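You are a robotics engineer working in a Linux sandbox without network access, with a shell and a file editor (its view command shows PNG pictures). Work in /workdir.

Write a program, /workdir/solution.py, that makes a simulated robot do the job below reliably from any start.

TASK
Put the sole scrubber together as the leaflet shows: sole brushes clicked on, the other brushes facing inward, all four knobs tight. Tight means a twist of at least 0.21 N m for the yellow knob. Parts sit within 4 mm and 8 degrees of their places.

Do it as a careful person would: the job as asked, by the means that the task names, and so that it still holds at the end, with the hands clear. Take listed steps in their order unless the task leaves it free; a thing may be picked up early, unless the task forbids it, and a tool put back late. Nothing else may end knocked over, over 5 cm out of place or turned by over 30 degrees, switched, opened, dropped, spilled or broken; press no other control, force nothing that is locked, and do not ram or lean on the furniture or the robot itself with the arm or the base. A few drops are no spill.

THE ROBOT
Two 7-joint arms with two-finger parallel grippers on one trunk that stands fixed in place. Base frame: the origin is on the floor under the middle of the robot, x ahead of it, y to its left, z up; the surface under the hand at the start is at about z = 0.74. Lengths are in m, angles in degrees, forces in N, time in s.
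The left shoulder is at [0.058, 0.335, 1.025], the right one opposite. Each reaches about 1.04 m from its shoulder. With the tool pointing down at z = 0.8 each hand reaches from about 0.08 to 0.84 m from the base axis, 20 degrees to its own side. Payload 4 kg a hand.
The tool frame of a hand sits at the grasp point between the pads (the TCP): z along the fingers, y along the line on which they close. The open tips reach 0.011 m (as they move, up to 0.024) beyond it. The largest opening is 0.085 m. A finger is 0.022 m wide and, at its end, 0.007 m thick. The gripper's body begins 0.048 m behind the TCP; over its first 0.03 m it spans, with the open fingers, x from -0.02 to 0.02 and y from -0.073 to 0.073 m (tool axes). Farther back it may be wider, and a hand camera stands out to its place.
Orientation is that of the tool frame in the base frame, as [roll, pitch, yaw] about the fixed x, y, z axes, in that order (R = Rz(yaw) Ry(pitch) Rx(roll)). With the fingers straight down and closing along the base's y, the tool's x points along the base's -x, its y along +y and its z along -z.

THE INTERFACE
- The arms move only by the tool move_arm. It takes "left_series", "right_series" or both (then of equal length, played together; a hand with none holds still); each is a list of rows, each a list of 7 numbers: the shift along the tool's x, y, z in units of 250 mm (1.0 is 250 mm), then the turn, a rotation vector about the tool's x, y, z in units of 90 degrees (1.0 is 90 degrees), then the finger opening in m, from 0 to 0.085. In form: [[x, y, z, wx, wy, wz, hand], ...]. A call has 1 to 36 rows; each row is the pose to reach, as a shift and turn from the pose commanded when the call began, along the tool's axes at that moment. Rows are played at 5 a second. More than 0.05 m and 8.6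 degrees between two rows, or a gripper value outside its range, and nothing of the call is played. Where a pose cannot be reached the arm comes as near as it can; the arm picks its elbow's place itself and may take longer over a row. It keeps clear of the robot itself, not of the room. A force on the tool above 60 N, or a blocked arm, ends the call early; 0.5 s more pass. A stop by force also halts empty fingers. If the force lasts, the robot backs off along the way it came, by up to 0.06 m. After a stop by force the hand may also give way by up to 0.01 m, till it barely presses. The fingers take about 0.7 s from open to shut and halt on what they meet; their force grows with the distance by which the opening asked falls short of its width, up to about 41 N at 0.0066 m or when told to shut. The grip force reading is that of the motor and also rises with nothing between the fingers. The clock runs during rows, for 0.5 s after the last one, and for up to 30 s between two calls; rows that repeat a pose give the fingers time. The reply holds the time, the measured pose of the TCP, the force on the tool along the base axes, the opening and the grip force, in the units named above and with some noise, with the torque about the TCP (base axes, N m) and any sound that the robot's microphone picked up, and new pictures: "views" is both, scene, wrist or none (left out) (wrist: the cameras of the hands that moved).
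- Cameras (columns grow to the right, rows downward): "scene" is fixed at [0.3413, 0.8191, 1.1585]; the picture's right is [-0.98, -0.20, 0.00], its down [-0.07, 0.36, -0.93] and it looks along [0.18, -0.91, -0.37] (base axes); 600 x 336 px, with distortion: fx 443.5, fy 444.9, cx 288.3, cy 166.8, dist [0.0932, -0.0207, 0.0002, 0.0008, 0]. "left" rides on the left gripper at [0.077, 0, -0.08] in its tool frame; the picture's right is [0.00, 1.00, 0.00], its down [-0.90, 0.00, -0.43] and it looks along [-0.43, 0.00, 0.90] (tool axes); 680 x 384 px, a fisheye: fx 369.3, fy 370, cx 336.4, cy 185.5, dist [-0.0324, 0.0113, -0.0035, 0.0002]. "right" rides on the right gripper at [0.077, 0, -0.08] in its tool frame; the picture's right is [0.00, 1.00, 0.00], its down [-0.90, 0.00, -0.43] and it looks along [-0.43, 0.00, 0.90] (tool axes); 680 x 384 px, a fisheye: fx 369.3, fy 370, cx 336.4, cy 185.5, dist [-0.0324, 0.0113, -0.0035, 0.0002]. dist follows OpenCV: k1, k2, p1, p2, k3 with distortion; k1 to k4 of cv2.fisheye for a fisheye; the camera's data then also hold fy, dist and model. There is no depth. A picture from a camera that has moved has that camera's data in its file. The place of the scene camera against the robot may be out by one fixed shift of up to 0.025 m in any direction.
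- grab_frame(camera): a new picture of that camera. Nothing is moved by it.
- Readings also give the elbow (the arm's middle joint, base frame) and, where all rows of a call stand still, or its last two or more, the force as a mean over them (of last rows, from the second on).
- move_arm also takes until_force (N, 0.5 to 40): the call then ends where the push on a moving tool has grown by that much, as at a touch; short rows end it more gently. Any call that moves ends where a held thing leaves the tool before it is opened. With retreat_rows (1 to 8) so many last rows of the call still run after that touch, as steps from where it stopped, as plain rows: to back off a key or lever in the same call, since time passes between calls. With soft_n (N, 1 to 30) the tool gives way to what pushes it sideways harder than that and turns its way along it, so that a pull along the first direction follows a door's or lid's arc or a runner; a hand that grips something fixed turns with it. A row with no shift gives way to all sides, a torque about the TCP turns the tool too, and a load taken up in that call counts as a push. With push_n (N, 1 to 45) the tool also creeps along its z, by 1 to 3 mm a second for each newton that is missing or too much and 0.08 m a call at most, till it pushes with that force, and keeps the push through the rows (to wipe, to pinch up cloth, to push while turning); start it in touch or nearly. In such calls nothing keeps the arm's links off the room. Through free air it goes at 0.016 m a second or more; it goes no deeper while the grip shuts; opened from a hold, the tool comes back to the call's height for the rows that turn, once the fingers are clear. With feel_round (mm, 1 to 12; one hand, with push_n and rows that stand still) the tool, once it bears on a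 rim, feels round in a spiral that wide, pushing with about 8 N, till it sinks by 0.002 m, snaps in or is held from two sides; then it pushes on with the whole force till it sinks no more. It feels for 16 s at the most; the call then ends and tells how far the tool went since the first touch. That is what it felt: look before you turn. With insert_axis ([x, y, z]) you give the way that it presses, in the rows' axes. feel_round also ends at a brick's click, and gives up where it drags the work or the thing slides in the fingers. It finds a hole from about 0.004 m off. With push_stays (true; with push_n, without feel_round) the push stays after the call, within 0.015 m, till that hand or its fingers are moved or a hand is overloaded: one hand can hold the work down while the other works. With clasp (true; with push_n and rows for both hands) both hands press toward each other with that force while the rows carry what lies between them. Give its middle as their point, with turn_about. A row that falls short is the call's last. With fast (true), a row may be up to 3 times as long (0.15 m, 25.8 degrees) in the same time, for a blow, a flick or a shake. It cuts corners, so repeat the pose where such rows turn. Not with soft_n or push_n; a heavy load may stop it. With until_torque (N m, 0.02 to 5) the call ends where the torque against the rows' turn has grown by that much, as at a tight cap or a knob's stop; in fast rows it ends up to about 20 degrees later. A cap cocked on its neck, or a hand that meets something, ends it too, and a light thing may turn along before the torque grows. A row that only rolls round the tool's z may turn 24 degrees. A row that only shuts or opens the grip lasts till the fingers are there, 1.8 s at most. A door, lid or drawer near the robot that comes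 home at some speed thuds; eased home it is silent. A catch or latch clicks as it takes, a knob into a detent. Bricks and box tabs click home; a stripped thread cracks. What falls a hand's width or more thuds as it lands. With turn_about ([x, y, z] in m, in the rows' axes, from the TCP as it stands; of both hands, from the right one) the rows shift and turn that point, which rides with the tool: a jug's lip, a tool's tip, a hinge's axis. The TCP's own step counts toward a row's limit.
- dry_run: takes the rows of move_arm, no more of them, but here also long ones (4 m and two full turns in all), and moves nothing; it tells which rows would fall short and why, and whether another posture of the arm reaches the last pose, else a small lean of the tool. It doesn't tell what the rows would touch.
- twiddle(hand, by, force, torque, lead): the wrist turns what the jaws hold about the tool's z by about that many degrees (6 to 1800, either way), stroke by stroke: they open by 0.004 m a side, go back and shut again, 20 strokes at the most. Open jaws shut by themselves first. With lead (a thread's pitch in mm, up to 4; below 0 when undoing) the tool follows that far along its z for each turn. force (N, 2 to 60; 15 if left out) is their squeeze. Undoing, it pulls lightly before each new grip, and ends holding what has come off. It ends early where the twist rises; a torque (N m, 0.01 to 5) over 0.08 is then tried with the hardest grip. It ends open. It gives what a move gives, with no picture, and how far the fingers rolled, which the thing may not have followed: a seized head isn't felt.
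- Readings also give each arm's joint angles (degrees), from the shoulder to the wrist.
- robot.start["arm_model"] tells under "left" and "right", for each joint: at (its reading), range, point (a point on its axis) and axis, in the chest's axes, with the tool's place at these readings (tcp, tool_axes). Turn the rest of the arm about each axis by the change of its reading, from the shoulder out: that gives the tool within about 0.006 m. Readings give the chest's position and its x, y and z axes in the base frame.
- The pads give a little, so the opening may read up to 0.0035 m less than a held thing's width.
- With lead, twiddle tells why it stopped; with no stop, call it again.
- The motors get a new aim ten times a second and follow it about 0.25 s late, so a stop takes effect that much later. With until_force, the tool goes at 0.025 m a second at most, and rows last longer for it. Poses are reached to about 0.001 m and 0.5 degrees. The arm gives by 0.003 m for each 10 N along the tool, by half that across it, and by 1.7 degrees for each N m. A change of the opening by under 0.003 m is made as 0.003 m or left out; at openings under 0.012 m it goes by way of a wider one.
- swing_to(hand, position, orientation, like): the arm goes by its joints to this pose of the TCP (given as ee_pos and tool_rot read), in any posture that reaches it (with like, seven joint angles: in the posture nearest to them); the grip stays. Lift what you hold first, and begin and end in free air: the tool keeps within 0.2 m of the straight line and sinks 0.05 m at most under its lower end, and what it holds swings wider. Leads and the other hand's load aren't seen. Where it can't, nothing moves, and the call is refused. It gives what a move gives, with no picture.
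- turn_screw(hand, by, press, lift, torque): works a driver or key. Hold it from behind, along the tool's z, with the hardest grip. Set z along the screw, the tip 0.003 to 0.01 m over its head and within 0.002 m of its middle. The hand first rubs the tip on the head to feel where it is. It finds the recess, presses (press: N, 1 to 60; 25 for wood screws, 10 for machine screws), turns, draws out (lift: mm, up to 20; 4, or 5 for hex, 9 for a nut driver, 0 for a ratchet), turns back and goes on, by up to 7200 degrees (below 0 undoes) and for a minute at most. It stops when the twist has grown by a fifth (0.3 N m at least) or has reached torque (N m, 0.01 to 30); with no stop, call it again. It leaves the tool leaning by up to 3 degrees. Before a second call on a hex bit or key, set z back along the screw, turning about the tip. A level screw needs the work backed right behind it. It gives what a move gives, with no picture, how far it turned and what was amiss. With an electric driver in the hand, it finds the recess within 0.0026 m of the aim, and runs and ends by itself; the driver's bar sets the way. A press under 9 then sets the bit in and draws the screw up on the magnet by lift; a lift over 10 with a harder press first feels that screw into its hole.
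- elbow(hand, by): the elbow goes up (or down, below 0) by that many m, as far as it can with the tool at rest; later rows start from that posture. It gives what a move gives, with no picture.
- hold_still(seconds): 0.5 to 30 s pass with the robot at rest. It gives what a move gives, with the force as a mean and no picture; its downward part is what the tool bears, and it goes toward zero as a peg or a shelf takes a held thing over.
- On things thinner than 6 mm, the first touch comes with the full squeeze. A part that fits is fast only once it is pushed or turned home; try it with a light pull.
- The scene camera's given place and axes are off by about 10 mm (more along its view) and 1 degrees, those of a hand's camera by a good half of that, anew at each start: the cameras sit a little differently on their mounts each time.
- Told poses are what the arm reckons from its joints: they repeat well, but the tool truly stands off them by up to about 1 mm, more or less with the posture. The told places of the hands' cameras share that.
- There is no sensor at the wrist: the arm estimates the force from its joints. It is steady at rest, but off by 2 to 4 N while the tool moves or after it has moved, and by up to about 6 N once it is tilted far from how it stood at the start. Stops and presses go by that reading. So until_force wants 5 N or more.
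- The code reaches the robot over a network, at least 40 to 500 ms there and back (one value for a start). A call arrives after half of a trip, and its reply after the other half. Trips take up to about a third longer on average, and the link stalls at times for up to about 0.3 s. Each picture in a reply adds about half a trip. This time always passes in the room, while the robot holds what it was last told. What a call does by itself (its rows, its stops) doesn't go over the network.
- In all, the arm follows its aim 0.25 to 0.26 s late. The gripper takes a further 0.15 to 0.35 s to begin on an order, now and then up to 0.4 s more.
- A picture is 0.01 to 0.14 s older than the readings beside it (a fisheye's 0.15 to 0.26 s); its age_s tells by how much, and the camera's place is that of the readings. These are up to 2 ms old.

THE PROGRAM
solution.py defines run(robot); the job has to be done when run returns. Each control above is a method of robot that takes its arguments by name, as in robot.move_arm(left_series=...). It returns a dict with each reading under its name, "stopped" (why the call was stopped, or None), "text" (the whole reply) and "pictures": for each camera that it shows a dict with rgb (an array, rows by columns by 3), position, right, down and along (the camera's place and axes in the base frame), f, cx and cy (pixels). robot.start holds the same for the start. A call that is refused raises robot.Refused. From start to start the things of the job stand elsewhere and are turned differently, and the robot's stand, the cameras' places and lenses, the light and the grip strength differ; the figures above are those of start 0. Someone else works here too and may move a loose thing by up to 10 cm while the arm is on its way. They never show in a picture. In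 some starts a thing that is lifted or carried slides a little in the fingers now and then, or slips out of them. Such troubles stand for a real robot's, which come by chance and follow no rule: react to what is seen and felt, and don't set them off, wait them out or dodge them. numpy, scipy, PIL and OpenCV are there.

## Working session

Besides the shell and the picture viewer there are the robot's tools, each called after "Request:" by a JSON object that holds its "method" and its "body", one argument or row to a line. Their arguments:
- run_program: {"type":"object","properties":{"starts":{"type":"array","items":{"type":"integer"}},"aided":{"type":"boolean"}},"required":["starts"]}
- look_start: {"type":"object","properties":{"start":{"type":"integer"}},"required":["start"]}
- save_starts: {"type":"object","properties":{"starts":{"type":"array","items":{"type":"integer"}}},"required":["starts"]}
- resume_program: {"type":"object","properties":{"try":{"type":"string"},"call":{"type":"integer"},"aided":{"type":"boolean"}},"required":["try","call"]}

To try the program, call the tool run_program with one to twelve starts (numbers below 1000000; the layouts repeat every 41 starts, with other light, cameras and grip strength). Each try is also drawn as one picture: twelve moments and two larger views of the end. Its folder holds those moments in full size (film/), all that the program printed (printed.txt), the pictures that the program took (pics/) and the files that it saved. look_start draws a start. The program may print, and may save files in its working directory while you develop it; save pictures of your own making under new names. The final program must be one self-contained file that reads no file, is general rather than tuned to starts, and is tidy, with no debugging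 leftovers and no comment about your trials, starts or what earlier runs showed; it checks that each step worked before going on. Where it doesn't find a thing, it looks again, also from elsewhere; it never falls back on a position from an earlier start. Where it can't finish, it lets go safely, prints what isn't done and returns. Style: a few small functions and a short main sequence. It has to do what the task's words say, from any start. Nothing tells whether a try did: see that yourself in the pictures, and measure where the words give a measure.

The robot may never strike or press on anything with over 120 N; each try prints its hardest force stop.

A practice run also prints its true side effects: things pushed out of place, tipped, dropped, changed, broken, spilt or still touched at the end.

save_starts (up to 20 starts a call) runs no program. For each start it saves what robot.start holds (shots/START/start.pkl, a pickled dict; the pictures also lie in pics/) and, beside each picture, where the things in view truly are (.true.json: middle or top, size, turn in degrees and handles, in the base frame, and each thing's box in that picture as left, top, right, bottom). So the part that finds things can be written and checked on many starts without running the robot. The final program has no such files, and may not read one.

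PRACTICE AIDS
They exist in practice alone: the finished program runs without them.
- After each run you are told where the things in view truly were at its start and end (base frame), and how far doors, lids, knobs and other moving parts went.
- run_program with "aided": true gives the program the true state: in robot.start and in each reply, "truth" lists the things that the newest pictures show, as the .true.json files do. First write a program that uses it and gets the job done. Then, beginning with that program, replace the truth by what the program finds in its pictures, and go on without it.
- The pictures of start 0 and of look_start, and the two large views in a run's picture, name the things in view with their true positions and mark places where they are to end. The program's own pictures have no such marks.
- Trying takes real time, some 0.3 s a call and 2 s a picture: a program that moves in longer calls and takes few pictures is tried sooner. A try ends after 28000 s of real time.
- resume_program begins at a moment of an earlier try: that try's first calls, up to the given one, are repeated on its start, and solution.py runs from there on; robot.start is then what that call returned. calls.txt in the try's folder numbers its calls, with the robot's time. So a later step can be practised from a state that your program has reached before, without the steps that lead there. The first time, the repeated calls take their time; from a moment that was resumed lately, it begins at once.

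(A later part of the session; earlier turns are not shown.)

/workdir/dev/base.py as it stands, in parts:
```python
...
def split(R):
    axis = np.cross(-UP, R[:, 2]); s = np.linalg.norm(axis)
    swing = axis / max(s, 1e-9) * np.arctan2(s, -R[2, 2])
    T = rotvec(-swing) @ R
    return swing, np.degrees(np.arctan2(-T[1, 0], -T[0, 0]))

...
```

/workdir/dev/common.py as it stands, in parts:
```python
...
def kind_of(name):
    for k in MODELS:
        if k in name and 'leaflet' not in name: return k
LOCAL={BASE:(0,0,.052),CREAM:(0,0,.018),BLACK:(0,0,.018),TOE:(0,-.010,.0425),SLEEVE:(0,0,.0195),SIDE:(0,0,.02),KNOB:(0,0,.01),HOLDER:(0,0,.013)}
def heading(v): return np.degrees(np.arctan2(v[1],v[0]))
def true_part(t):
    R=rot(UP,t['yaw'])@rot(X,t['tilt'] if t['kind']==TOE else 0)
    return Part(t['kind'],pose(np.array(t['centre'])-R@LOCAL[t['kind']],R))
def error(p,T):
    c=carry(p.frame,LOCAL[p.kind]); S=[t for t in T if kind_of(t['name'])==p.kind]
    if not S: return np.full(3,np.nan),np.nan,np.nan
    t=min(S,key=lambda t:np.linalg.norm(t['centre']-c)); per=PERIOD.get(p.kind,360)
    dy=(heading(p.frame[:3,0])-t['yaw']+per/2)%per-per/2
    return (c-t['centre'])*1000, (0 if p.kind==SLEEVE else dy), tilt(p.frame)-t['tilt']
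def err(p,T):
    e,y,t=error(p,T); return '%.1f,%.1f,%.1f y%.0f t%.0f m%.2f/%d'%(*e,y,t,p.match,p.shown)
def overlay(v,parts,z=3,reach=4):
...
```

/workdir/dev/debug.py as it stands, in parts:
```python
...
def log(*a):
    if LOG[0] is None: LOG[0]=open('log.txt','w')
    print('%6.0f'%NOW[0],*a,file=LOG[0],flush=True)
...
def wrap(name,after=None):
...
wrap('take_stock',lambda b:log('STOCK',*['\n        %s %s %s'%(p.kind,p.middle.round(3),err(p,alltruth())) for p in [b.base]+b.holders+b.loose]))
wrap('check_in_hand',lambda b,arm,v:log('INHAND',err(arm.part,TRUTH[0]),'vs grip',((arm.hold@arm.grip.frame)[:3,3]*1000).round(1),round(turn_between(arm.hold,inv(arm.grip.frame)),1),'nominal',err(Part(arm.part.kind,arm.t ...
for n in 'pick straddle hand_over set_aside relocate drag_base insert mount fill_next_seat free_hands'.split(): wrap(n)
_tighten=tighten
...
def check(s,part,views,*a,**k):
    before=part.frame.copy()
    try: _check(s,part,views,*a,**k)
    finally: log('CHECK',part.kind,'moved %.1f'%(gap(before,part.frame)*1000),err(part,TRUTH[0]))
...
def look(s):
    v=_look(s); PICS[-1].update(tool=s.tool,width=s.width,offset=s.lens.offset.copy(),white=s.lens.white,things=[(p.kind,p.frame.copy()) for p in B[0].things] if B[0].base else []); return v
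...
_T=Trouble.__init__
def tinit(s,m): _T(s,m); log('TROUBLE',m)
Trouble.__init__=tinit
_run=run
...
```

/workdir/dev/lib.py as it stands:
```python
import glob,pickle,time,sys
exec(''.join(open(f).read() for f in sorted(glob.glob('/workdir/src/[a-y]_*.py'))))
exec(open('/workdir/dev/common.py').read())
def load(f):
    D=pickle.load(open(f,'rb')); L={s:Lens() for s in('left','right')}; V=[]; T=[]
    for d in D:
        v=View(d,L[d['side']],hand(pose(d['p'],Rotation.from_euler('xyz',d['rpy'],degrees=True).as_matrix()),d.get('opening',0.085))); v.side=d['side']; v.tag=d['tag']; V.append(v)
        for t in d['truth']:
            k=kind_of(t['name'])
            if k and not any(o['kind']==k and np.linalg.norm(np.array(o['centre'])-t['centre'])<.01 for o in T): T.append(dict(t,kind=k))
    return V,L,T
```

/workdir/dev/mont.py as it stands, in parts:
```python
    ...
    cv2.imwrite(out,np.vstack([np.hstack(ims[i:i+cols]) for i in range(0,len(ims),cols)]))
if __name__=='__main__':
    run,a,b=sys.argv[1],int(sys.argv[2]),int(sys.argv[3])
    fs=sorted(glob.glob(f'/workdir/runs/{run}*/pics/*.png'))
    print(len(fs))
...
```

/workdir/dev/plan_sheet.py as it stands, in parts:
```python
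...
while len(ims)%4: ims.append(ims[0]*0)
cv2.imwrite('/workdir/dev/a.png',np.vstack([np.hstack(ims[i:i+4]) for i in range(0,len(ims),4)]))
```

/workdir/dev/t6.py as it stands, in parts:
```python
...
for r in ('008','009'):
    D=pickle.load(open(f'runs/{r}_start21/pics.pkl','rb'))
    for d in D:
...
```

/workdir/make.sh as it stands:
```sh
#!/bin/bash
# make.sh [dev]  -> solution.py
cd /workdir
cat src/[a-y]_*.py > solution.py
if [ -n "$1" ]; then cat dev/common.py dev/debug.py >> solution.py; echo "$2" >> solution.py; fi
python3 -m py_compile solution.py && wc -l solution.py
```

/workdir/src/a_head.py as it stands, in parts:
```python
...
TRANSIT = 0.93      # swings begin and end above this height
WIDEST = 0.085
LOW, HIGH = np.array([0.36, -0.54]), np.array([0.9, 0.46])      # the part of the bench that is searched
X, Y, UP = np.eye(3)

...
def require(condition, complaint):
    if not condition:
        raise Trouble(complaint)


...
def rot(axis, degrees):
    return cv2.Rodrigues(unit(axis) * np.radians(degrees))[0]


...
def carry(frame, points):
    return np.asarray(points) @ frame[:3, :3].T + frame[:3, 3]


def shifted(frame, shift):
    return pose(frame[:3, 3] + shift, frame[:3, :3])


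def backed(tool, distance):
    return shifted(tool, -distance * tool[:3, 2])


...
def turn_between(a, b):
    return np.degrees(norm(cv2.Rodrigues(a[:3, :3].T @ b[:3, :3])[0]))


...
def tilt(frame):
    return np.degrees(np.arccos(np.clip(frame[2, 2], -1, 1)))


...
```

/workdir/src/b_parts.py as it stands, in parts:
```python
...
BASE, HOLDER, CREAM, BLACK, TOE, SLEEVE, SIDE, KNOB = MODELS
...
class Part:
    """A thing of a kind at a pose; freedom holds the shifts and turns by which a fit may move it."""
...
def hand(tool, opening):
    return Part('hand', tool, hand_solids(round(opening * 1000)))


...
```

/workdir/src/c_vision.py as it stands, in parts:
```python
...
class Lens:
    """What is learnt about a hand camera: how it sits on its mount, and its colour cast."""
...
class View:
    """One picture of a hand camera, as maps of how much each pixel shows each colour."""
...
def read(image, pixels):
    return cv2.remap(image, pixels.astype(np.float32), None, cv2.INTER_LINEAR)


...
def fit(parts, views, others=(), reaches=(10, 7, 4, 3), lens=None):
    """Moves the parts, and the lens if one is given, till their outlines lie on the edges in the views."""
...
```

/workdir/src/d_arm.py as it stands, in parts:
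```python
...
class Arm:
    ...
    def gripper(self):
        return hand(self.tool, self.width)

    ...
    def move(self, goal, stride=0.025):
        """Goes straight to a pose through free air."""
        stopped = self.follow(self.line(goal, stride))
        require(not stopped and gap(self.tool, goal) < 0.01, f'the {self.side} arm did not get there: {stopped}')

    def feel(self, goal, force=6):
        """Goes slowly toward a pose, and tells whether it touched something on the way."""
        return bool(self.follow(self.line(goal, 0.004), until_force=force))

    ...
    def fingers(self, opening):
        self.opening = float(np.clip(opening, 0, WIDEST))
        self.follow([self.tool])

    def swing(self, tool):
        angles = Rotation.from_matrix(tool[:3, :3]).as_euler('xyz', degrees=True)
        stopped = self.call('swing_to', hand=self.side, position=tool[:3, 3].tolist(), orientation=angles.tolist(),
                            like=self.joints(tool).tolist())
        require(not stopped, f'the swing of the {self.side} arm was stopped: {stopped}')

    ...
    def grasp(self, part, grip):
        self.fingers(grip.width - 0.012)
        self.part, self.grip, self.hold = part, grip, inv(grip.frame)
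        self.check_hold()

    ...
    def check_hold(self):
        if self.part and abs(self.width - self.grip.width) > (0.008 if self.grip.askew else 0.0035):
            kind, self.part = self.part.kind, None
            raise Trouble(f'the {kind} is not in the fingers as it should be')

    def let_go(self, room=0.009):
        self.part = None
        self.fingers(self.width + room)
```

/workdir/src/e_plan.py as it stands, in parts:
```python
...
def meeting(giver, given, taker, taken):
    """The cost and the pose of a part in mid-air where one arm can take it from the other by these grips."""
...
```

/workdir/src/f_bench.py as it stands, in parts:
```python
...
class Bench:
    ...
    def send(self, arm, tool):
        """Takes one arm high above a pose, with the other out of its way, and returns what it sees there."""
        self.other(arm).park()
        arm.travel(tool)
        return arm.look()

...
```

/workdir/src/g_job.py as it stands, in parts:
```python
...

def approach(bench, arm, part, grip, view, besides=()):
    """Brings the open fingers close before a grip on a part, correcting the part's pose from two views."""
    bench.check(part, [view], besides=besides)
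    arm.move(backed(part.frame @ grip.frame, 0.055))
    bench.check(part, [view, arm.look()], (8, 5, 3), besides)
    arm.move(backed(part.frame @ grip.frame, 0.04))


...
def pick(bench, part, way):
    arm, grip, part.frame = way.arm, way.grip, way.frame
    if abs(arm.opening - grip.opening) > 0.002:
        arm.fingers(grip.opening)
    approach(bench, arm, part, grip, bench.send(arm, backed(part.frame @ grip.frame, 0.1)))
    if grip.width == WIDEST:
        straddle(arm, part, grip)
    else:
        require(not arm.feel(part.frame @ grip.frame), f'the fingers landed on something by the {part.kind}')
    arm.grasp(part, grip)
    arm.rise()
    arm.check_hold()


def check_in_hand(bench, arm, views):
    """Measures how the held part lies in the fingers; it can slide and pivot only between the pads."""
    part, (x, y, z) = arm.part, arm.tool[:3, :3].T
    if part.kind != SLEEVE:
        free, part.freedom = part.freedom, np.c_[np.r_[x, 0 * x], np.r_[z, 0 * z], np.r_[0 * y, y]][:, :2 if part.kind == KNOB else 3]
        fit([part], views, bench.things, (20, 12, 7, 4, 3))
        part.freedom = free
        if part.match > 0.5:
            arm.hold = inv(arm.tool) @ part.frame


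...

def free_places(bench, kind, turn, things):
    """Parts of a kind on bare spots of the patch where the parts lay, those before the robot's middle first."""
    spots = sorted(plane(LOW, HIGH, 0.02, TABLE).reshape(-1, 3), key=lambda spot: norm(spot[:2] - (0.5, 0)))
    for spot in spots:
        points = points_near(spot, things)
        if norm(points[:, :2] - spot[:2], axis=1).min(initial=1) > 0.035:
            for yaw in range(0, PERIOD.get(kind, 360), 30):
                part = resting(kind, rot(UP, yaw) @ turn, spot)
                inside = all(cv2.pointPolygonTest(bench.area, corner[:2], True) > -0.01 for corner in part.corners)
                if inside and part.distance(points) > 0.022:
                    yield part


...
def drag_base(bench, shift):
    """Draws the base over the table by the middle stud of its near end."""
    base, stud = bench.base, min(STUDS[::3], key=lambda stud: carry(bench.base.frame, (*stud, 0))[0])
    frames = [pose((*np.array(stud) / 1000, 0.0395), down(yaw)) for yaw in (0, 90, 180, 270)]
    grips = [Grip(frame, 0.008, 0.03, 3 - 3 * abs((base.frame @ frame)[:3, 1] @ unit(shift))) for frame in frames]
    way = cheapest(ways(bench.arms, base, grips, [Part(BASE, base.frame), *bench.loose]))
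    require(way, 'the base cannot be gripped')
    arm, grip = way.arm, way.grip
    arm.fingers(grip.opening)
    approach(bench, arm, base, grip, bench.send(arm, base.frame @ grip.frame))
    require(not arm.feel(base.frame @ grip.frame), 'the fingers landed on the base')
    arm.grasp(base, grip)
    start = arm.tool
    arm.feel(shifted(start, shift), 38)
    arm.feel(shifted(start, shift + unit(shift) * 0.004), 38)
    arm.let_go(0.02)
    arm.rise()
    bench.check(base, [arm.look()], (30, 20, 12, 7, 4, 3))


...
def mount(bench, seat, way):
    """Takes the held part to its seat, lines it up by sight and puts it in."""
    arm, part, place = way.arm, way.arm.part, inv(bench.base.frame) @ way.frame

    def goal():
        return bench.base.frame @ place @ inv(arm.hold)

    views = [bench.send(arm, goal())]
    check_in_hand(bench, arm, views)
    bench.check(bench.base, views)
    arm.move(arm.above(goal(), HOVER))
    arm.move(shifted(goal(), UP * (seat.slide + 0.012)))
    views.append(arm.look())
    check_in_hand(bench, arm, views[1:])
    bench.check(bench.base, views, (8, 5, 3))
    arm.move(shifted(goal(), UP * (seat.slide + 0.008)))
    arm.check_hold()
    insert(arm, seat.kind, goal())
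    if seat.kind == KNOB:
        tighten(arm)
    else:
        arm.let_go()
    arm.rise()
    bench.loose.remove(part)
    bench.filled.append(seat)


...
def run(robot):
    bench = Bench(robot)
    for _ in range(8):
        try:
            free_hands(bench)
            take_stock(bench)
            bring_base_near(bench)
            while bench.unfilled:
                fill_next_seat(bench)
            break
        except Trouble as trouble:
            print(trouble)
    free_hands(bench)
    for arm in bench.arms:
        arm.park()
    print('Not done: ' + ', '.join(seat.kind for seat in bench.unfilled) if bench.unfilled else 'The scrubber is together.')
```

```bash
cd /workdir && sed -n 150,400p runs/020_start0/log.txt | grep -v -E "swing|look|^        (knob|side|sleeve|base)" | cut -c1-200 | head -70; ls runs/020_start0/pics | grep png | sed -n 24,30p
```

```text
   222 CHECK toe brush moved 1.8 -0.2,0.5,0.0 y0 t-0 m1.00/98
   224    #92 move_ l  [0.4515, 0.1821, 0.8283] [180, -2, 87] w 0.0852 F [-2, 0, 0]  
   224 CHECK toe brush moved 1.8 -0.2,0.4,-1.3 y0 t-1 m1.00/196
   225    #94 move_ l  [0.4511, 0.1847, 0.8135] [180, -1, 87] w 0.0852 F [-3, 0, 0]  
   225 straddle left toe brush
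   227    #95 move_ l  [0.4437, 0.1839, 0.7999] [169, -1, 87] w 0.0852 F [-3, 2, 0]  
   228    #96 move_ l {'until_force': 6} [0.4442, 0.1843, 0.7833] [169, 0, 87] w 0.0852 F [-2, 1, 0]  
   230    #97 move_ l  [0.4512, 0.1842, 0.7842] [170, -1, 87] w 0.0852 F [-5, 1, 1]  
   234    #98 move_ l {'until_force': 15} [0.4546, 0.1843, 0.7796] [179, -1, 87] w 0.0859 F [-12, 1, 7]  
   236    #99 move_ l {'until_force': 15} [0.4544, 0.1841, 0.7741] [-180, -1, 87] w 0.0859 F [-15, 2, 10]  
   237    #100 move_ l  [0.4543, 0.184, 0.7735] [-180, -1, 87] w 0.0859 F [-14, 1, 9]  
   238    #101 move_ l  [0.4598, 0.1836, 0.8885] [179, 0, 87] w 0.0859 F [-3, 0, -2]  
   240    #102 move_ l  [0.46, 0.1839, 0.9629] [179, 0, 87] w 0.0859 F [-3, 1, -1]  
   240 hand_over left
   250    #104 move_ r  [0.3602, -0.4999, 1.0998] [-180, 0, -30] w 0.0451 F [0, 0, 1]  
   255    #106 move_ r  [0.4912, -0.1473, 1.1231] [-135, 0, 0] w 0.0451 F [-1, -1, -2]  
   255 TROUBLE the toe brush is not where it was
   255 CHECK toe brush moved 28.3 8.3,-17.7,12.1 y-2 t-4 m0.31/141
   255 free_hands
   256    #108 move_ l  [0.4785, -0.0202, 1.0218] [139, -21, -22] w 0.0852 F [-2, 2, -1]  
   256 take_stock
   308 CHECK base moved 0.1 0.8,1.2,0.0 y-0 t0 m0.95/1770
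   354 CHECK base moved 0.1 0.8,1.2,0.0 y-0 t0 m0.89/2829
   381 STOCK 
        holder [0.515 0.217 0.75 ] nan,nan,nan ynan tnan m0.68/330 
        toe brush [0.461 0.315 0.738] -0.6,0.2,-19.4 y180 t2 m0.71/811
   381 fill_next_seat
   381 pick toe brush
   394 CHECK toe brush moved 2.0 -1.5,-0.3,-20.8 y180 t1 m0.93/98
   396    #154 move_ l  [0.4592, 0.3171, 0.8089] [179, -1, -20] w 0.0852 F [-2, -1, 0]  
   396 CHECK toe brush moved 1.3 -2.1,0.7,-20.9 y180 t0 m0.84/196
   397    #156 move_ l  [0.4591, 0.3157, 0.7932] [180, -1, -19] w 0.0852 F [-3, 1, 1]  
   397 straddle left toe brush
   398    #157 move_ l  [0.4574, 0.3094, 0.7806] [-170, -1, -19] w 0.0852 F [-3, 2, 1]  
   400    #158 move_ l {'until_force': 6} [0.4582, 0.3081, 0.7748] [-170, 0, -19] w 0.0852 F [-4, 1, 1] stopped in row 4 (left hand): the force on the tool changed by as much as was asked; the command
   400 TROUBLE a finger landed on something by the toe brush
   400 free_hands
   402    #159 move_ l  [0.4577, 0.3087, 0.8761] [-170, 0, -19] w 0.0852 F [-3, 0, -1]  
   403    #160 move_ l  [0.4581, 0.3089, 0.949] [-170, 0, -19] w 0.0852 F [-4, 2, 0]  
   403 take_stock
   450 CHECK base moved 0.1 0.6,0.7,0.0 y-0 t0 m0.96/1779
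   477 STOCK 
        holder [0.515 0.217 0.75 ] nan,nan,nan ynan tnan m0.68/330 
        toe brush [0.462 0.316 0.741] 0.2,0.8,-16.5 y179 t-1 m0.59/468
   477 fill_next_seat
   477 pick toe brush
   489 CHECK toe brush moved 2.3 -0.9,0.7,-20.2 y180 t1 m0.91/94
   491    #187 move_ l  [0.4739, 0.3128, 0.8097] [179, -2, -19] w 0.0852 F [-3, 2, 1]  
   491 CHECK toe brush moved 0.5 -1.5,1.0,-20.1 y180 t1 m0.85/188
   492    #189 move_ l  [0.4754, 0.3127, 0.7946] [179, -1, -19] w 0.0852 F [-2, 0, 0]  
   492 straddle left toe brush
   493    #190 move_ l  [0.4723, 0.3041, 0.781] [-171, -1, -19] w 0.0852 F [-4, 1, 0]  
   494    #191 move_ l {'until_force': 6} [0.473, 0.3038, 0.7758] [-171, -1, -19] w 0.0852 F [-4, 0, 2] stopped in row 3 (left hand): the force on the tool changed by as much as was asked; the command
   494 TROUBLE a finger landed on something by the toe brush
   494 free_hands
   496    #192 move_ l  [0.4719, 0.3052, 0.8752] [-171, -1, -19] w 0.0852 F [-3, 1, 1]  
   497    #193 move_ l  [0.4721, 0.3048, 0.9483] [-171, -1, -19] w 0.0852 F [-2, 1, 1]  
   497 take_stock
   544 CHECK base moved 0.1 0.6,0.9,0.0 y-0 t0 m0.97/1781
   590 CHECK base moved 0.1 0.6,1.0,0.0 y-0 t0 m0.89/2856
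   617 STOCK 
        holder [0.515 0.217 0.75 ] nan,nan,nan ynan tnan m0.68/330 
        toe brush [0.461 0.316 0.738] -0.7,0.4,-19.4 y180 t2 m0.74/752
   617 fill_next_seat
   617 pick toe brush
   630 CHECK toe brush moved 1.8 -0.9,-0.0,-20.6 y180 t1 m0.91/98
   632    #238 move_ l  [0.4747, 0.3122, 0.8097] [179, -2, -19] w 0.0852 F [-3, 0, 1]  
   632 CHECK toe brush moved 1.0 -2.0,0.6,-20.1 y180 t1 m0.83/196
   634    #240 move_ l  [0.4747, 0.3114, 0.7945] [179, -1, -19] w 0.0852 F [-2, 0, 1]  
   634 straddle left toe brush
101_left.png
104_left.png
116_left.png
118_left.png
134_right.png
139_left.png
141_left.png
```

```bash
cd /workdir && cat > dev/pic.py <<'EOF'
# pic.py RUN idx... : overlays of the believed things on the program's pictures -> dev/a.png
exec(open('/workdir/dev/lib.py').read())
def loadrun(run):
    d=glob.glob(f'/workdir/runs/{run}*')[0]; P=pickle.load(open(d+'/pics.pkl','rb'))
    fs=[f for f in sorted(glob.glob(d+'/pics/*.png'),key=lambda f:int(f.split('/')[-1].split('_')[0])) if not f.split('/')[-1].startswith('000')]
    for p,f in zip(P,fs): p['file']=f
    return P
def view_of(p,lens=None):
    p['rgb']=cv2.imread(p['file'])[...,::-1].copy()
    if lens is None: lens=Lens(); lens.offset=p['offset']; lens.white=p['white']
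    return View(p,lens,hand(p['tool'],p['width']))
def things_of(p): return [Part(k,f.copy()) for k,f in p['things']]
def truths_of(p): return [true_part(dict(t,kind=kind_of(t['name']))) for t in p['truth'] or [] if kind_of(t['name'])]
if __name__=='__main__' and sys.argv[0].endswith('pic.py'):
    P=loadrun(sys.argv[1]); ims=[]; raw='-r' in sys.argv; idx=[int(a) for a in sys.argv[2:] if a[0]!='-']
    for i in idx:
        v=view_of(P[i]); z=2 if len(idx)==1 else 1
        im=overlay(v,[] if raw else things_of(P[i]),z).copy(); cv2.putText(im,str(i),(5,16),0,0.5,(0,0,255),1); ims.append(im)
    c=1 if len(ims)==1 else 2
    while len(ims)%c: ims.append(ims[0]*0)
    cv2.imwrite('/workdir/dev/a.png',np.vstack([np.hstack(ims[i:i+c]) for i in range(0,len(ims),c)]))
EOF
python3 dev/pic.py 020 0 8 13 22 23 34 -r
```

```text
(no output)
```

View /workdir/dev/a.png

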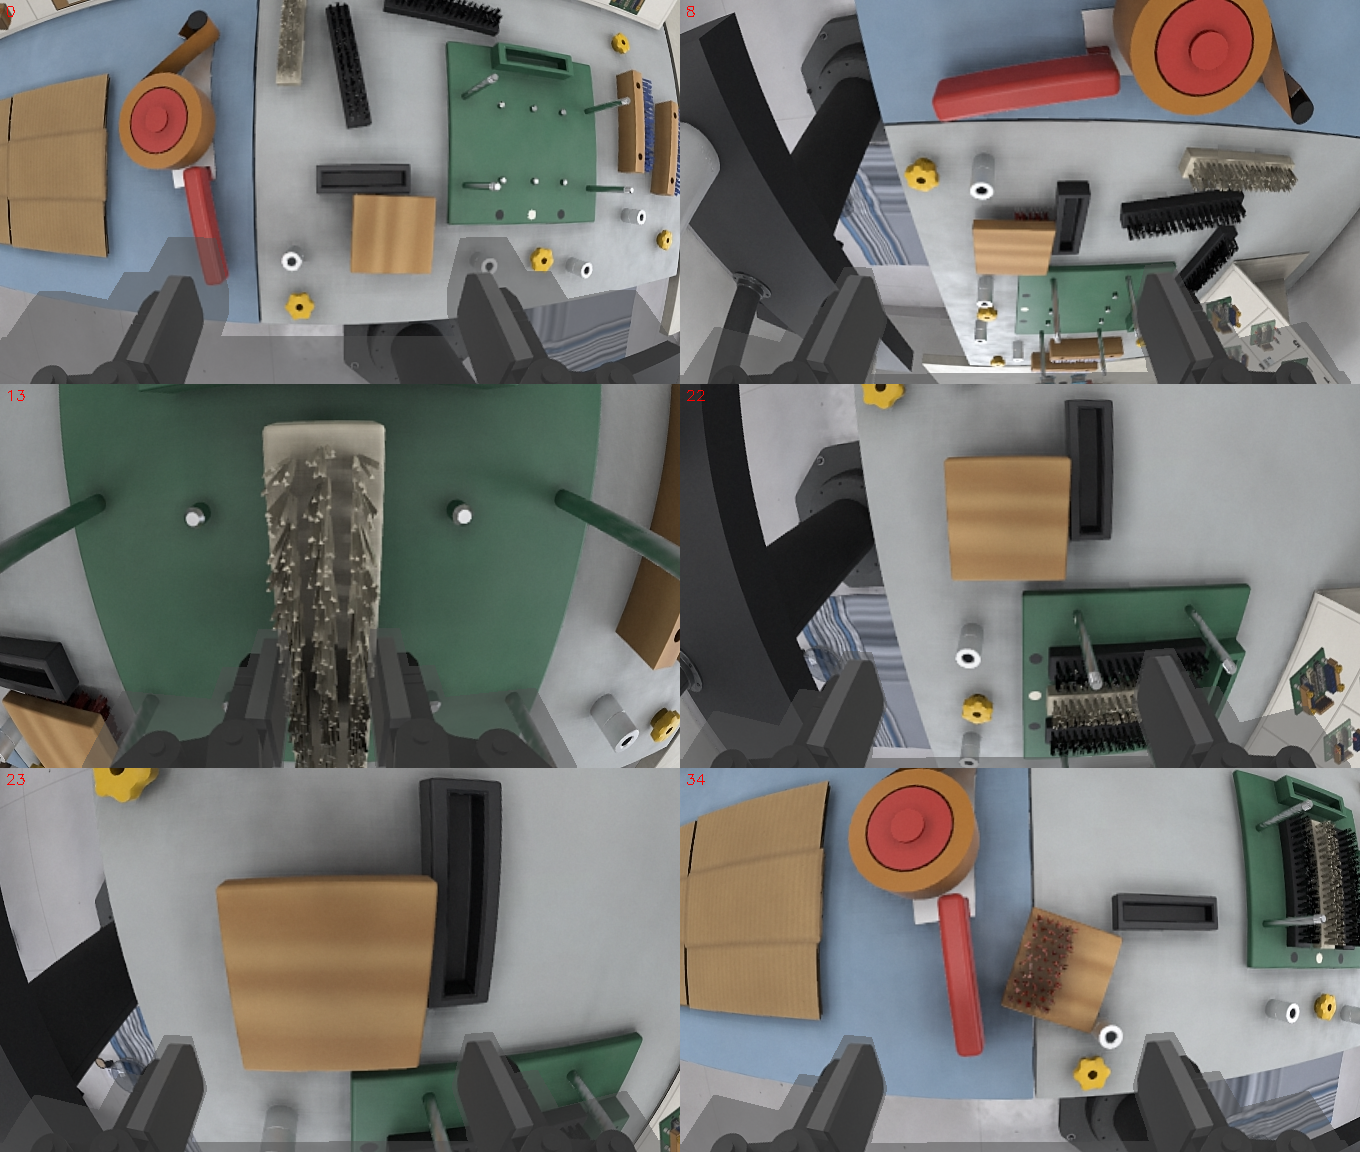

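```bash
cd /workdir && python3 dev/pic.py 020 24 && sed -n '/hand_over/,/free_hands/p' runs/020_start0/log.txt | cut -c1-200; python3 - <<'EOF'
import sys; sys.argv=['x']
exec(open('dev/pic.py').read())
P=loadrun('020'); p=P[24]
print([t for t in p['truth'] if 'toe' in t['name']])
t=[t for t in things_of(p) if t.kind==TOE][0]; print(t.frame, carry(t.frame,LOCAL[TOE]), tilt(t.frame), heading(t.frame[:3,0]))
v=view_of(P[23]); im=v.picture['rgb']
ims=[]
for i,(x,y) in ((0,(300,305)),(0,(543,260)),(22,(297,325)),(34,(412,306))):
    im=view_of(P[i]).picture['rgb'][y-25:y+25,x-25:x+25,::-1]; ims.append(cv2.resize(im,None,fx=7,fy=7,interpolation=cv2.INTER_CUBIC))
cv2.imwrite('dev/b.png',np.hstack(ims))
print([(t['centre'],t['yaw']) for t in P[0]['truth'] if 'knob' in t['name']])
EOF
```

```text
   240 hand_over left
   249    #103 swing l  [0.4784, -0.0198, 1.0215] [139, -21, -22] w 0.0859 F [-4, 1, -1]  
   250    #104 move_ r  [0.3602, -0.4999, 1.0998] [-180, 0, -30] w 0.0451 F [0, 0, 1]  
   253    #105 swing r  [0.4929, -0.2612, 1.1381] [-135, 0, 0] w 0.0451 F [-2, 1, -2]  
   255    #106 move_ r  [0.4912, -0.1473, 1.1231] [-135, 0, 0] w 0.0451 F [-1, -1, -2]  
   255    #107 look r pic24
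   255 TROUBLE the toe brush is not where it was
   255 CHECK toe brush moved 28.3 8.3,-17.7,12.1 y-2 t-4 m0.31/141
   255 free_hands
[{'name': 'red toe brush', 'centre': [0.478, -0.032, 1.008], 'size': [0.09, 0.032, 0.085], 'yaw': -28.0, 'tilt': 55, 'foot_top_z': [0.963, 1.054]}]
[[ 0.8661 -0.0017 -0.4999  0.4997]
 [-0.3534  0.705  -0.6148  0.0004]
 [ 0.3535  0.7092  0.61    0.9896]
 [ 0.      0.      0.      1.    ]] [ 0.4784 -0.0327  1.0085] 52.41038428196416 -22.200000000000003
[([0.408, -0.015, 0.75], 108.0), ([0.368, 0.289, 0.75], 4.0), ([0.411, -0.287, 0.75], 41.0), ([0.718, -0.195, 0.75], -89.0)]
```

View /workdir/dev/a.png

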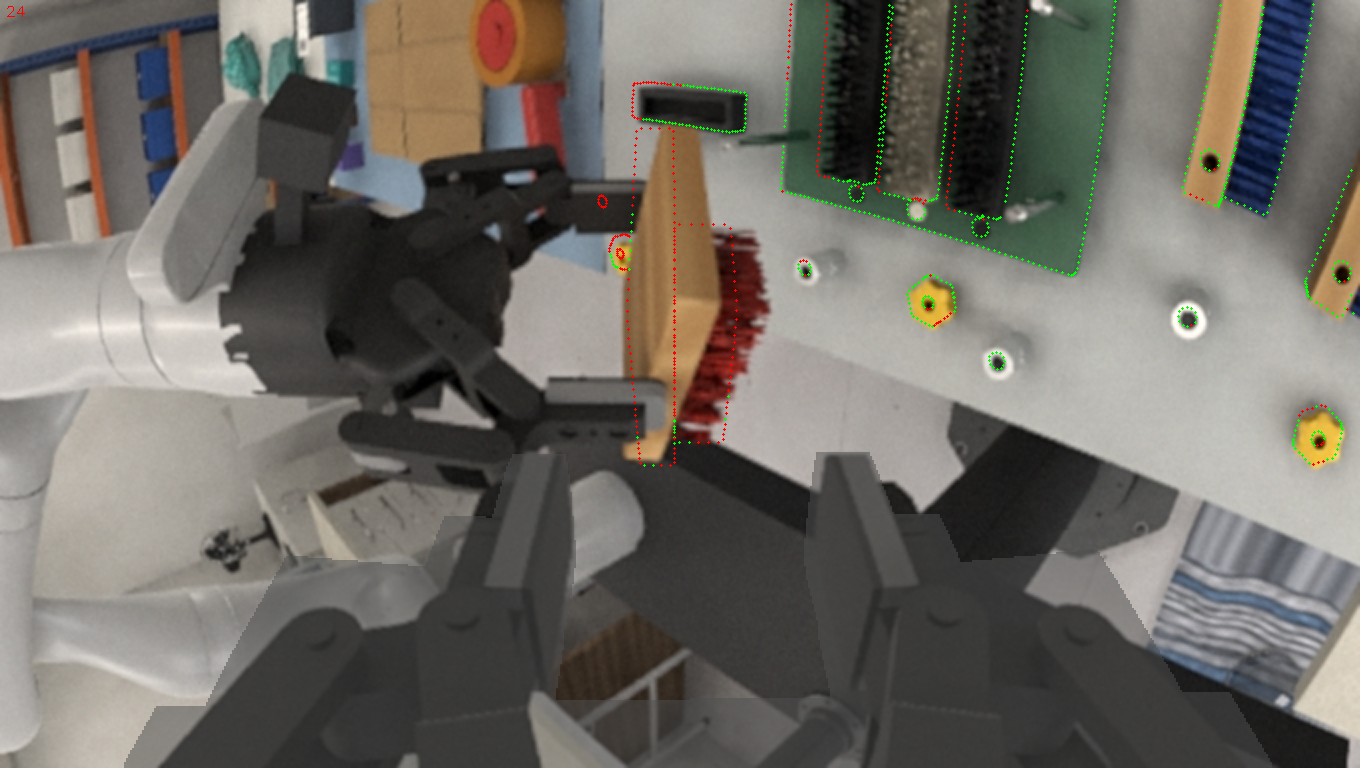

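View /workdir/dev/b.png

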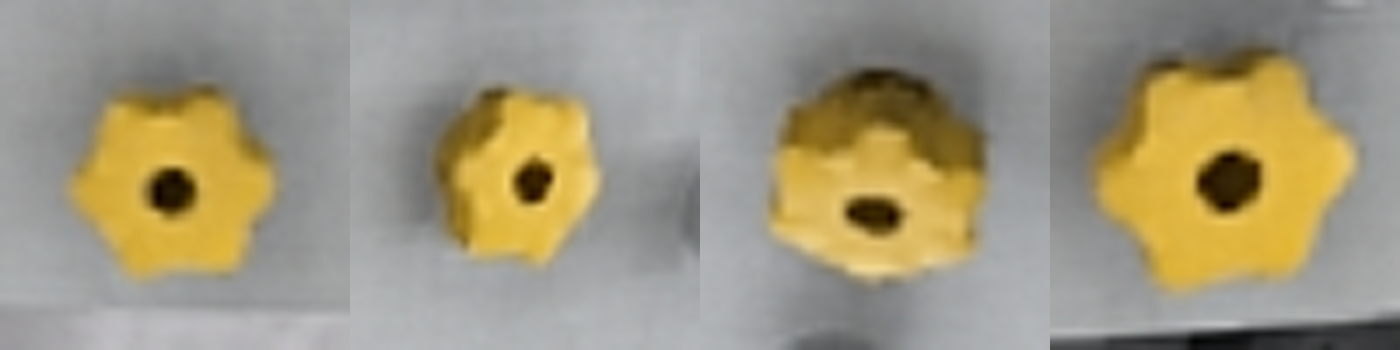

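```bash
cd /workdir && python3 - <<'EOF'
p='/workdir/src/g_job.py'; s=open(p).read()
s=s.replace('''def approach(bench, arm, part, grip, view, besides=()):
    """Brings the open fingers close before a grip on a part, correcting the part's pose from two views."""
    bench.check(part, [view], besides=besides)
    arm.move(backed(part.frame @ grip.frame, 0.055))
    bench.check(part, [view, arm.look()], (8, 5, 3), besides)
''','''def approach(bench, arm, part, grip, views, besides=()):
    """Brings the open fingers close before a grip on a part, correcting the part's pose by sight."""
    bench.check(part, views, besides=besides)
    arm.move(backed(part.frame @ grip.frame, 0.055))
    bench.check(part, [*views, arm.look()], (8, 5, 3), besides)
''')
s=s.replace("approach(bench, arm, part, grip, bench.send(arm, backed(part.frame @ grip.frame, 0.1)))","approach(bench, arm, part, grip, [bench.send(arm, backed(part.frame @ grip.frame, 0.1))])")
s=s.replace("approach(bench, arm, base, grip, bench.send(arm, base.frame @ grip.frame))","approach(bench, arm, base, grip, [bench.send(arm, base.frame @ grip.frame)])")
a=s.index("def check_in_hand"); b=s.index("def free_places")
s=s[:a]+'''def check_in_hand(bench, arm, view):
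    """Notes it if the held part has slid or pivoted between the pads."""
    part, (x, y, z) = arm.part, arm.tool[:3, :3].T
    if part.kind != SLEEVE:
        seen = Part(part.kind, part.frame)
        seen.freedom = np.c_[np.r_[x, 0 * x], np.r_[z, 0 * z], np.r_[0 * y, y]][:, :2 if part.kind == KNOB else 3]
        fit([seen], [view], [thing for thing in bench.things if thing is not part], (40, 30, 20, 12, 7, 4, 3))
        along, _, out = np.abs((seen.middle - part.middle) @ arm.tool[:3, :3])
        if seen.match > 0.5 and (along > 0.003 or out > 0.008 or turn_between(seen.frame, part.frame) > 5):
            part.frame, arm.hold = seen.frame, inv(arm.tool) @ seen.frame
        return seen


def hand_over(bench, giver, put):
    """Passes the held part to the other arm in mid-air."""
    taker, grip, part = put.arm, put.grip, giver.part
    frame = meeting(giver, inv(giver.hold), taker, grip.frame)[1]
    beside = shifted(backed(frame @ grip.frame, 0.13), Y * taker.sign * 0.1)
    check_in_hand(bench, giver, bench.send(giver, frame @ inv(giver.hold)))
    taker.fingers(grip.opening)
    taker.swing(beside)
    try:
        views = [taker.look()]
        bench.check(part, views, (20, 14, 9, 5, 3), [giver.gripper()])
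        taker.move(backed(part.frame @ grip.frame, 0.11))
        approach(bench, taker, part, grip, [*views, taker.look()], [giver.gripper()])
        require(not taker.feel(part.frame @ grip.frame), f'the fingers landed on the {part.kind}')
        taker.grasp(part, grip)
    except Trouble:
        taker.let_go()
        taker.move(backed(taker.tool, 0.05))
        taker.move(beside)
        raise
    giver.let_go()
    giver.move(backed(giver.tool, 0.04), 0.005)
    giver.move(shifted(backed(giver.tool, 0.05), Y * giver.sign * 0.1))
    taker.check_hold()


'''+s[b:]
s=s.replace("check_in_hand(bench, arm, views)\n","check_in_hand(bench, arm, views[0])\n").replace("check_in_hand(bench, arm, views[1:])","check_in_hand(bench, arm, views[1])")
s=s.replace("for _ in range(8):","for _ in range(ATTEMPTS):")
open(p,'w').write(s)
p='/workdir/src/a_head.py'; s=open(p).read()
s=s.replace("WIDEST = 0.085\n","WIDEST = 0.085\nATTEMPTS = 8\n")
open(p,'w').write(s)
p='/workdir/dev/common.py'; s=open(p).read()
s=s.replace("R=rot(UP,t['yaw'])@","R=rot(UP,t['yaw']+30*(t['kind']==KNOB))@").replace("-t['yaw']+per/2)","-t['yaw']-30*(p.kind==KNOB)+per/2)")
open(p,'w').write(s)
p='/workdir/dev/debug.py'; s=open(p).read()
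a=s.index("wrap('check_in_hand'"); b=s.index("for n in 'pick")
s=s[:a]+'''_cih=check_in_hand
def check_in_hand(b,arm,v):
    h=arm.hold; n=err(arm.part,TRUTH[0]); seen=_cih(b,arm,v)
    log('INHAND before',n,'| seen',seen and err(seen,TRUTH[0]),seen and round(turn_between(seen.frame,arm.tool@h),1),'TAKEN' if arm.hold is not h else '')
'''+s[b:]
s=s.replace("def tinit(s,m): _T(s,m); log('TROUBLE',m)","def tinit(s,m):\n    _T(s,m); log('TROUBLE',m)")
open(p,'w').write(s)
EOF
./make.sh dev "QUICK[0]=True; ATTEMPTS=2"
```

```text
1234 solution.py
```

Request:
{"method": "run_program", "body": {
  "starts": [0,21],
  "aided": true
}}

```text
start 0: the program ran to its end; ended at 230 s after 71 calls; force stops 0; side effects: none; picture: runs/021_start0/film.png
truly, at the start (base frame, m): scrubber base middle [0.565, 0.0, 0.792], turned -92.0 degrees; red toe brush middle [0.452, 0.184, 0.756], turned 87.0 degrees; blue side brush middle [0.591, -0.2, 0.76], turned -96.0 degrees; blue side brush middle [0.555, -0.29, 0.76], turned -101.0 degrees; spacer sleeve middle [0.413, 0.073, 0.759], turned -18.0 degrees; spacer sleeve middle [0.427, 0.294, 0.759], turned 124.0 degrees; spacer sleeve middle [0.393, -0.076, 0.759], turned 144.0 degrees; spacer sleeve middle [0.456, -0.186, 0.759], turned 54.0 degrees; black sole brush middle [0.721, 0.108, 0.758], turned -9.0 degrees; cream sole brush middle [0.697, 0.294, 0.758], turned 87.0 degrees; black sole brush middle [0.646, 0.23, 0.758], turned 99.0 degrees; yellow knob middle [0.408, -0.015, 0.75], turned 108.0 degrees; yellow knob middle [0.368, 0.289, 0.75], turned 4.0 degrees; yellow knob middle [0.411, -0.287, 0.75], turned 41.0 degrees; yellow knob middle [0.718, -0.195, 0.75], turned -89.0 degrees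; red tape gun middle [0.547, 0.424, 0.769], turned 10.0 degrees
truly, at the end (base frame, m): scrubber base middle [0.565, 0.0, 0.792], turned -92.0 degrees; red toe brush middle [0.452, 0.184, 0.756], turned 87.0 degrees; blue side brush middle [0.591, -0.2, 0.76], turned -96.0 degrees; blue side brush middle [0.555, -0.29, 0.76], turned -101.0 degrees; spacer sleeve middle [0.413, 0.073, 0.759], turned -18.0 degrees; spacer sleeve middle [0.427, 0.294, 0.759], turned 124.0 degrees; spacer sleeve middle [0.393, -0.076, 0.759], turned 144.0 degrees; spacer sleeve middle [0.456, -0.186, 0.759], turned 54.0 degrees; black sole brush middle [0.721, 0.108, 0.758], turned -9.0 degrees; cream sole brush middle [0.553, 0.001, 0.772], turned 88.0 degrees; black sole brush middle [0.646, 0.23, 0.758], turned 99.0 degrees; yellow knob middle [0.408, -0.015, 0.75], turned 108.0 degrees; yellow knob middle [0.368, 0.289, 0.75], turned 4.0 degrees; yellow knob middle [0.411, -0.287, 0.75], turned 41.0 degrees; yellow knob middle [0.718, -0.195, 0.75], turned -89.0 degrees; short white post middle [0.515, -0.56, 0.764], turned 90.0 degrees
truly, parts that move: brown carton right bottom flap turns from 90 (shut) to 0 (open) degrees: -0 at the start, -0 to -0 on the way, -0 at the end
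the left arm did not get there: None
no cream sole brush can be gripped where it is
Not done: cream sole brush, black sole brush, black sole brush, toe brush, sleeve, sleeve, sleeve, sleeve, side brush, side brush, knob, knob, knob, knob

start 21: the program ran to its end; ended at 261 s after 98 calls; force stops 0; side effects: none; picture: runs/021_start21/film.png
truly, at the start (base frame, m): scrubber base middle [0.578, -0.07, 0.792], turned -90.0 degrees; red toe brush middle [0.504, 0.165, 0.786], turned -90.0 degrees; blue side brush middle [0.561, -0.296, 0.76], turned -155.0 degrees; blue side brush middle [0.784, -0.333, 0.76], turned 98.0 degrees; spacer sleeve middle [0.568, 0.141, 0.759], turned -27.0 degrees; spacer sleeve middle [0.411, 0.024, 0.759], turned -71.0 degrees; spacer sleeve middle [0.407, -0.259, 0.759], turned -143.0 degrees; spacer sleeve middle [0.747, -0.113, 0.759], turned -112.0 degrees; black sole brush middle [0.614, 0.073, 0.758], turned 90.0 degrees; cream sole brush middle [0.648, 0.224, 0.758], turned -88.0 degrees; black sole brush middle [0.699, 0.149, 0.758], turned -110.0 degrees; yellow knob middle [0.384, 0.083, 0.75], turned -152.0 degrees; yellow knob middle [0.45, 0.164, 0.75], turned -46.0 degrees; yellow knob middle [0.745, -0.197, 0.75], turned -93.0 degrees; yellow knob middle [0.397, -0.189, 0.75], turned -77.0 degrees; red tape gun middle [0.547, 0.374, 0.769], turned 10.0 degrees
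truly, at the end (base frame, m): scrubber base middle [0.578, -0.07, 0.792], turned -90.0 degrees; red toe brush middle [0.504, 0.165, 0.786], turned -90.0 degrees; blue side brush middle [0.561, -0.296, 0.76], turned -155.0 degrees; blue side brush middle [0.784, -0.333, 0.76], turned 98.0 degrees; spacer sleeve middle [0.568, 0.141, 0.759], turned -27.0 degrees; spacer sleeve middle [0.411, 0.024, 0.759], turned -71.0 degrees; spacer sleeve middle [0.407, -0.259, 0.759], turned -143.0 degrees; spacer sleeve middle [0.747, -0.113, 0.759], turned -112.0 degrees; black sole brush middle [0.614, 0.073, 0.758], turned 90.0 degrees; cream sole brush middle [0.566, -0.07, 0.772], turned -91.0 degrees; black sole brush middle [0.566, -0.023, 0.772], turned -90.0 degrees; yellow knob middle [0.384, 0.083, 0.75], turned -152.0 degrees; yellow knob middle [0.45, 0.164, 0.75], turned -46.0 degrees; yellow knob middle [0.745, -0.197, 0.75], turned -93.0 degrees; yellow knob middle [0.397, -0.189, 0.75], turned -77.0 degrees; brown carton right bottom flap middle [0.458, 0.57, 0.744], turned to -0.0 degrees (shut 90.0, open 0.0)
truly, parts that move: brown carton right bottom flap turns from 90 (shut) to 0 (open) degrees: -0 at the start, -0 to -0 on the way, -0 at the end; brown carton back bottom flap turns from 90 (shut) to 0 (open) degrees: 0 at the start, 0 to 0 on the way, 0 at the end
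the fingers landed on something by the black sole brush
the fingers landed on something by the black sole brush
Not done: black sole brush, toe brush, sleeve, sleeve, sleeve, sleeve, side brush, side brush, knob, knob, knob, knob
```

```bash
cd /workdir; grep -B9 -A3 TROUBLE runs/021_start0/log.txt | cut -c1-210 | head -16; echo; grep -A18 -m1 STOCK runs/021_start21/log.txt; grep -B9 -m1 TROUBLE runs/021_start21/log.txt | cut -c1-210; grep INHAND runs/021*/log.txt
```

```text
   118    #40 look l pic13
   118 INHAND before -1.9,0.3,-0.1 y-0 t0 m0.89/245 | seen -2.6,0.3,-4.5 y-0 t2 m0.96/75 2.1 
   118 CHECK base moved 0.2 -0.7,1.3,0.0 y-0 t0 m0.87/235
   120    #41 move_ l  [0.5521, 0.0022, 0.7962] [180, 0, -2] w 0.0281 F [-3, 0, 1]  
   120 insert left
   121    #42 move_ l {'until_force': 6} [0.5514, 0.0018, 0.7807] [180, 0, -2] w 0.0281 F [0, -2, -10] stopped in row 5 (left hand): the force on the tool changed by as much as was asked; the commanded pose now
   139    #43 move_ l {'push_n': 30, 'feel_round': 5} [0.5505, 0.0016, 0.7797] [-179, -1, -2] w 0.0281 F [3, 6, 8]  ['the left tool went since the first touch: [-0.0006, -0.0003, -0.0005]']
   140    #44 move_ l  [0.5506, 0.0015, 0.7799] [-179, -1, -2] w 0.0376 F [-2, 1, 0]  
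   142    #45 move_ l  [0.5437, -0.003, 0.8713] [-180, 0, -4] w 0.0376 F [-2, 0, 0]  
   142 TROUBLE the left arm did not get there: None
   142 free_hands
   143    #46 move_ l  [0.5447, -0.0027, 0.8795] [-180, 0, -4] w 0.0376 F [-2, 2, 1]  
   144    #47 move_ l  [0.544, -0.003, 0.9527] [-180, 0, -4] w 0.0376 F [-1, 0, -1]  
--
        black sole brush [0.647 0.231 0.756] 1.5,0.8,0.0 y-0 t0 m0.89/485 
        black sole brush [0.722 0.109 0.756] 1.4,1.0,0.0 y-1 t0 m0.88/709 

    63 STOCK 
        base [ 0.578 -0.07   0.792] 0.4,-0.2,0.0 y0 t0 m0.98/1625 
        holder [0.512 0.166 0.75 ] nan,nan,nan ynan tnan m0.00/0 
        side brush [ 0.788 -0.334  0.76 ] 1.8,-0.3,0.0 y1 t-1 m0.90/355 
        side brush [ 0.564 -0.294  0.76 ] 1.1,-0.7,0.0 y0 t-1 m0.90/584 
        toe brush [0.504 0.165 0.787] -1.6,0.5,1.4 y-0 t1 m0.86/416 
        knob [0.449 0.164 0.75 ] -0.6,-0.2,0.0 y1 t0 m1.00/233 
        knob [0.384 0.083 0.75 ] -0.1,-0.3,0.0 y4 t0 m0.99/214 
        knob [ 0.397 -0.189  0.75 ] -0.4,-0.4,0.0 y-2 t0 m1.00/185 
        knob [ 0.746 -0.198  0.75 ] 0.8,-0.6,0.0 y-2 t0 m1.00/197 
        black sole brush [0.699 0.149 0.756] 0.0,0.3,0.0 y0 t0 m0.91/588 
        black sole brush [0.614 0.072 0.756] 0.1,-0.8,0.0 y0 t0 m0.80/748 
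        cream sole brush [0.649 0.224 0.756] 0.7,-0.2,0.0 y-0 t0 m0.88/446 
        sleeve [0.568 0.141 0.759] 0.1,-0.1,0.5 y0 t0 m1.00/89 
        sleeve [0.411 0.023 0.759] 0.1,-0.5,0.5 y0 t0 m1.00/72 
        sleeve [ 0.748 -0.113  0.759] 0.6,-0.3,0.5 y0 t0 m1.00/58 
        sleeve [ 0.407 -0.26   0.759] 0.1,-0.9,0.5 y0 t0 m0.96/24
    63 fill_next_seat
    63 pick cream sole brush
   167    #63 swing l  [0.3601, 0.5001, 1.1] [180, 0, 30] w 0.0376 F [1, 1, 1]  
   171    #64 swing r  [0.5636, 0.0724, 0.9541] [180, -20, 0] w 0.0407 F [1, -3, 0]  
   171    #65 look r pic16
   171 CHECK black sole brush moved 0.2 -0.1,-0.7,0.0 y1 t0 m0.95/94
   173    #66 move_ r  [0.5784, 0.0721, 0.8199] [180, -20, 1] w 0.0407 F [1, -3, 1]  
   173    #67 look r pic17
   173 CHECK black sole brush moved 0.3 0.0,-0.5,0.0 y1 t0 m0.83/190
   174    #68 move_ r  [0.5845, 0.0716, 0.8068] [-180, -20, 0] w 0.0407 F [1, -2, 0]  
   177    #69 move_ r {'until_force': 6} [0.5972, 0.0736, 0.7715] [180, -20, 1] w 0.0411 F [-2, -2, 1] stopped in row 12 (right hand): the force on the tool changed by as much as was asked; the commanded pose n
   177 TROUBLE the fingers landed on something by the black sole brush
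runs/021_start0/log.txt:   115 INHAND before -2.1,0.8,0.2 y-0 t0 m0.89/245 | seen -2.9,0.8,-3.9 y-0 t2 m0.82/72 1.5 
runs/021_start0/log.txt:   118 INHAND before -1.9,0.3,-0.1 y-0 t0 m0.89/245 | seen -2.6,0.3,-4.5 y-0 t2 m0.96/75 2.1 
runs/021_start21/log.txt:   100 INHAND before 0.1,0.3,-0.5 y0 t0 m0.90/247 | seen -0.3,0.3,-9.7 y0 t1 m0.93/56 0.5 TAKEN
runs/021_start21/log.txt:   103 INHAND before 0.5,0.3,-9.7 y-0 t-1 m0.90/247 | seen 0.6,0.3,-10.3 y-0 t-1 m0.79/57 0.2 
runs/021_start21/log.txt:   140 INHAND before -0.4,-0.1,0.6 y-0 t0 m0.89/213 | seen 0.3,-0.1,-4.6 y-0 t3 m0.72/43 3.5 
runs/021_start21/log.txt:   144 INHAND before -0.1,-0.4,0.9 y-0 t0 m0.89/213 | seen 0.7,-0.5,-8.7 y-0 t1 m0.65/57 0.8 TAKEN
```

```bash
cd /workdir && sed -n 42,46p runs/021_start0/calls.txt | cut -c1-900; grep -h -o "stopped in row.*" runs/0*/printed.txt | sort | uniq -c | sort -rn | head -5 | cut -c1-400; grep -h "#43\|#42" runs/020_start0/log.txt
```

```text
42 121.3 s move_arm
43 138.6 s move_arm
44 140.2 s move_arm
45 142.0 s move_arm
46 142.9 s move_arm
      1 stopped in row 9 (left hand): the force on the tool changed by as much as was asked; the commanded pose now lies on the row's line, as far along as the tool got ["stopped in row 9 (left hand): the force on the tool changed by as much as was asked; the commanded pose now lies on the row's line, as far along as the tool got"]
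      1 stopped in row 8 (left hand): it sank and bears again, or is held from two sides; the commanded pose is now the measured one ['the left tool went since the first touch: [-0.0007, 0.0001, -0.006]', 'heard: snap', 'stopped in row 8 (left hand): it sank and bears again, or is held from two sides; the commanded pose is now the measured one']
      1 stopped in row 6 (left hand): the force on the tool changed by as much as was asked; the commanded pose now lies on the row's line, as far along as the tool got ["stopped in row 6 (left hand): the force on the tool changed by as much as was asked; the commanded pose now lies on the row's line, as far along as the tool got"]
      1 stopped in row 5 (left hand): the force on the tool passed its limit at 78 N (the readings are from after the stop); the commanded pose is now the measured one ['stops so far: 2, the hardest at 78 N', 'stopped in row 5 (left hand): the force on the tool passed its limit at 78 N (the readings are from after the stop); the commanded pose is now the measured one']
      1 stopped in row 10 (left hand): the force on the tool changed by as much as was asked; the commanded pose now lies on the row's line, as far along as the tool got ["stopped in row 10 (left hand): the force on the tool changed by as much as was asked; the commanded pose now lies on the row's line, as far along as the tool got"]
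   121    #42 move_ l {'until_force': 6} [0.5528, 0.002, 0.782] [180, 0, -2] w 0.0281 F [-3, 0, 0]  
   129    #43 move_ l {'push_n': 30, 'feel_round': 5} [0.5523, 0.0016, 0.7806] [-180, -1, -2] w 0.0281 F [-3, 1, 0] stopped in row 4 (left hand): it sank and bears again, or is held from two sides; the commanded pose is now th ['the left tool went since the first touch: [-0.0006, -0.0002, -0.0011]', 'heard: snap']
```

```bash
cd /workdir && cat > solution.py <<'EOF'
def run(robot):
    def show(tag, r): print(tag, r['time_s'], r['left_ee_pos'], r['left_tool_rot'], r['left_contact_force'], r['stopped'])
    show('start', robot.start)
    show('soft', robot.move_arm(left_series=[[0,0,0,0,0,0,0.016]]*4, soft_n=2))
    show('open', robot.move_arm(left_series=[[0,0,0,0,0,0,0.038]]))
    show('up', robot.move_arm(left_series=[[0,0,-0.008,0,0,0,0.038]]*2))
    show('up', robot.move_arm(left_series=[[0,0,-0.1,0,0,0,0.038]]*2))
    show('up', robot.move_arm(left_series=[[0,0,-0.1,0,0,0,0.038]]*2))
EOF
```

```text
(no output)
```

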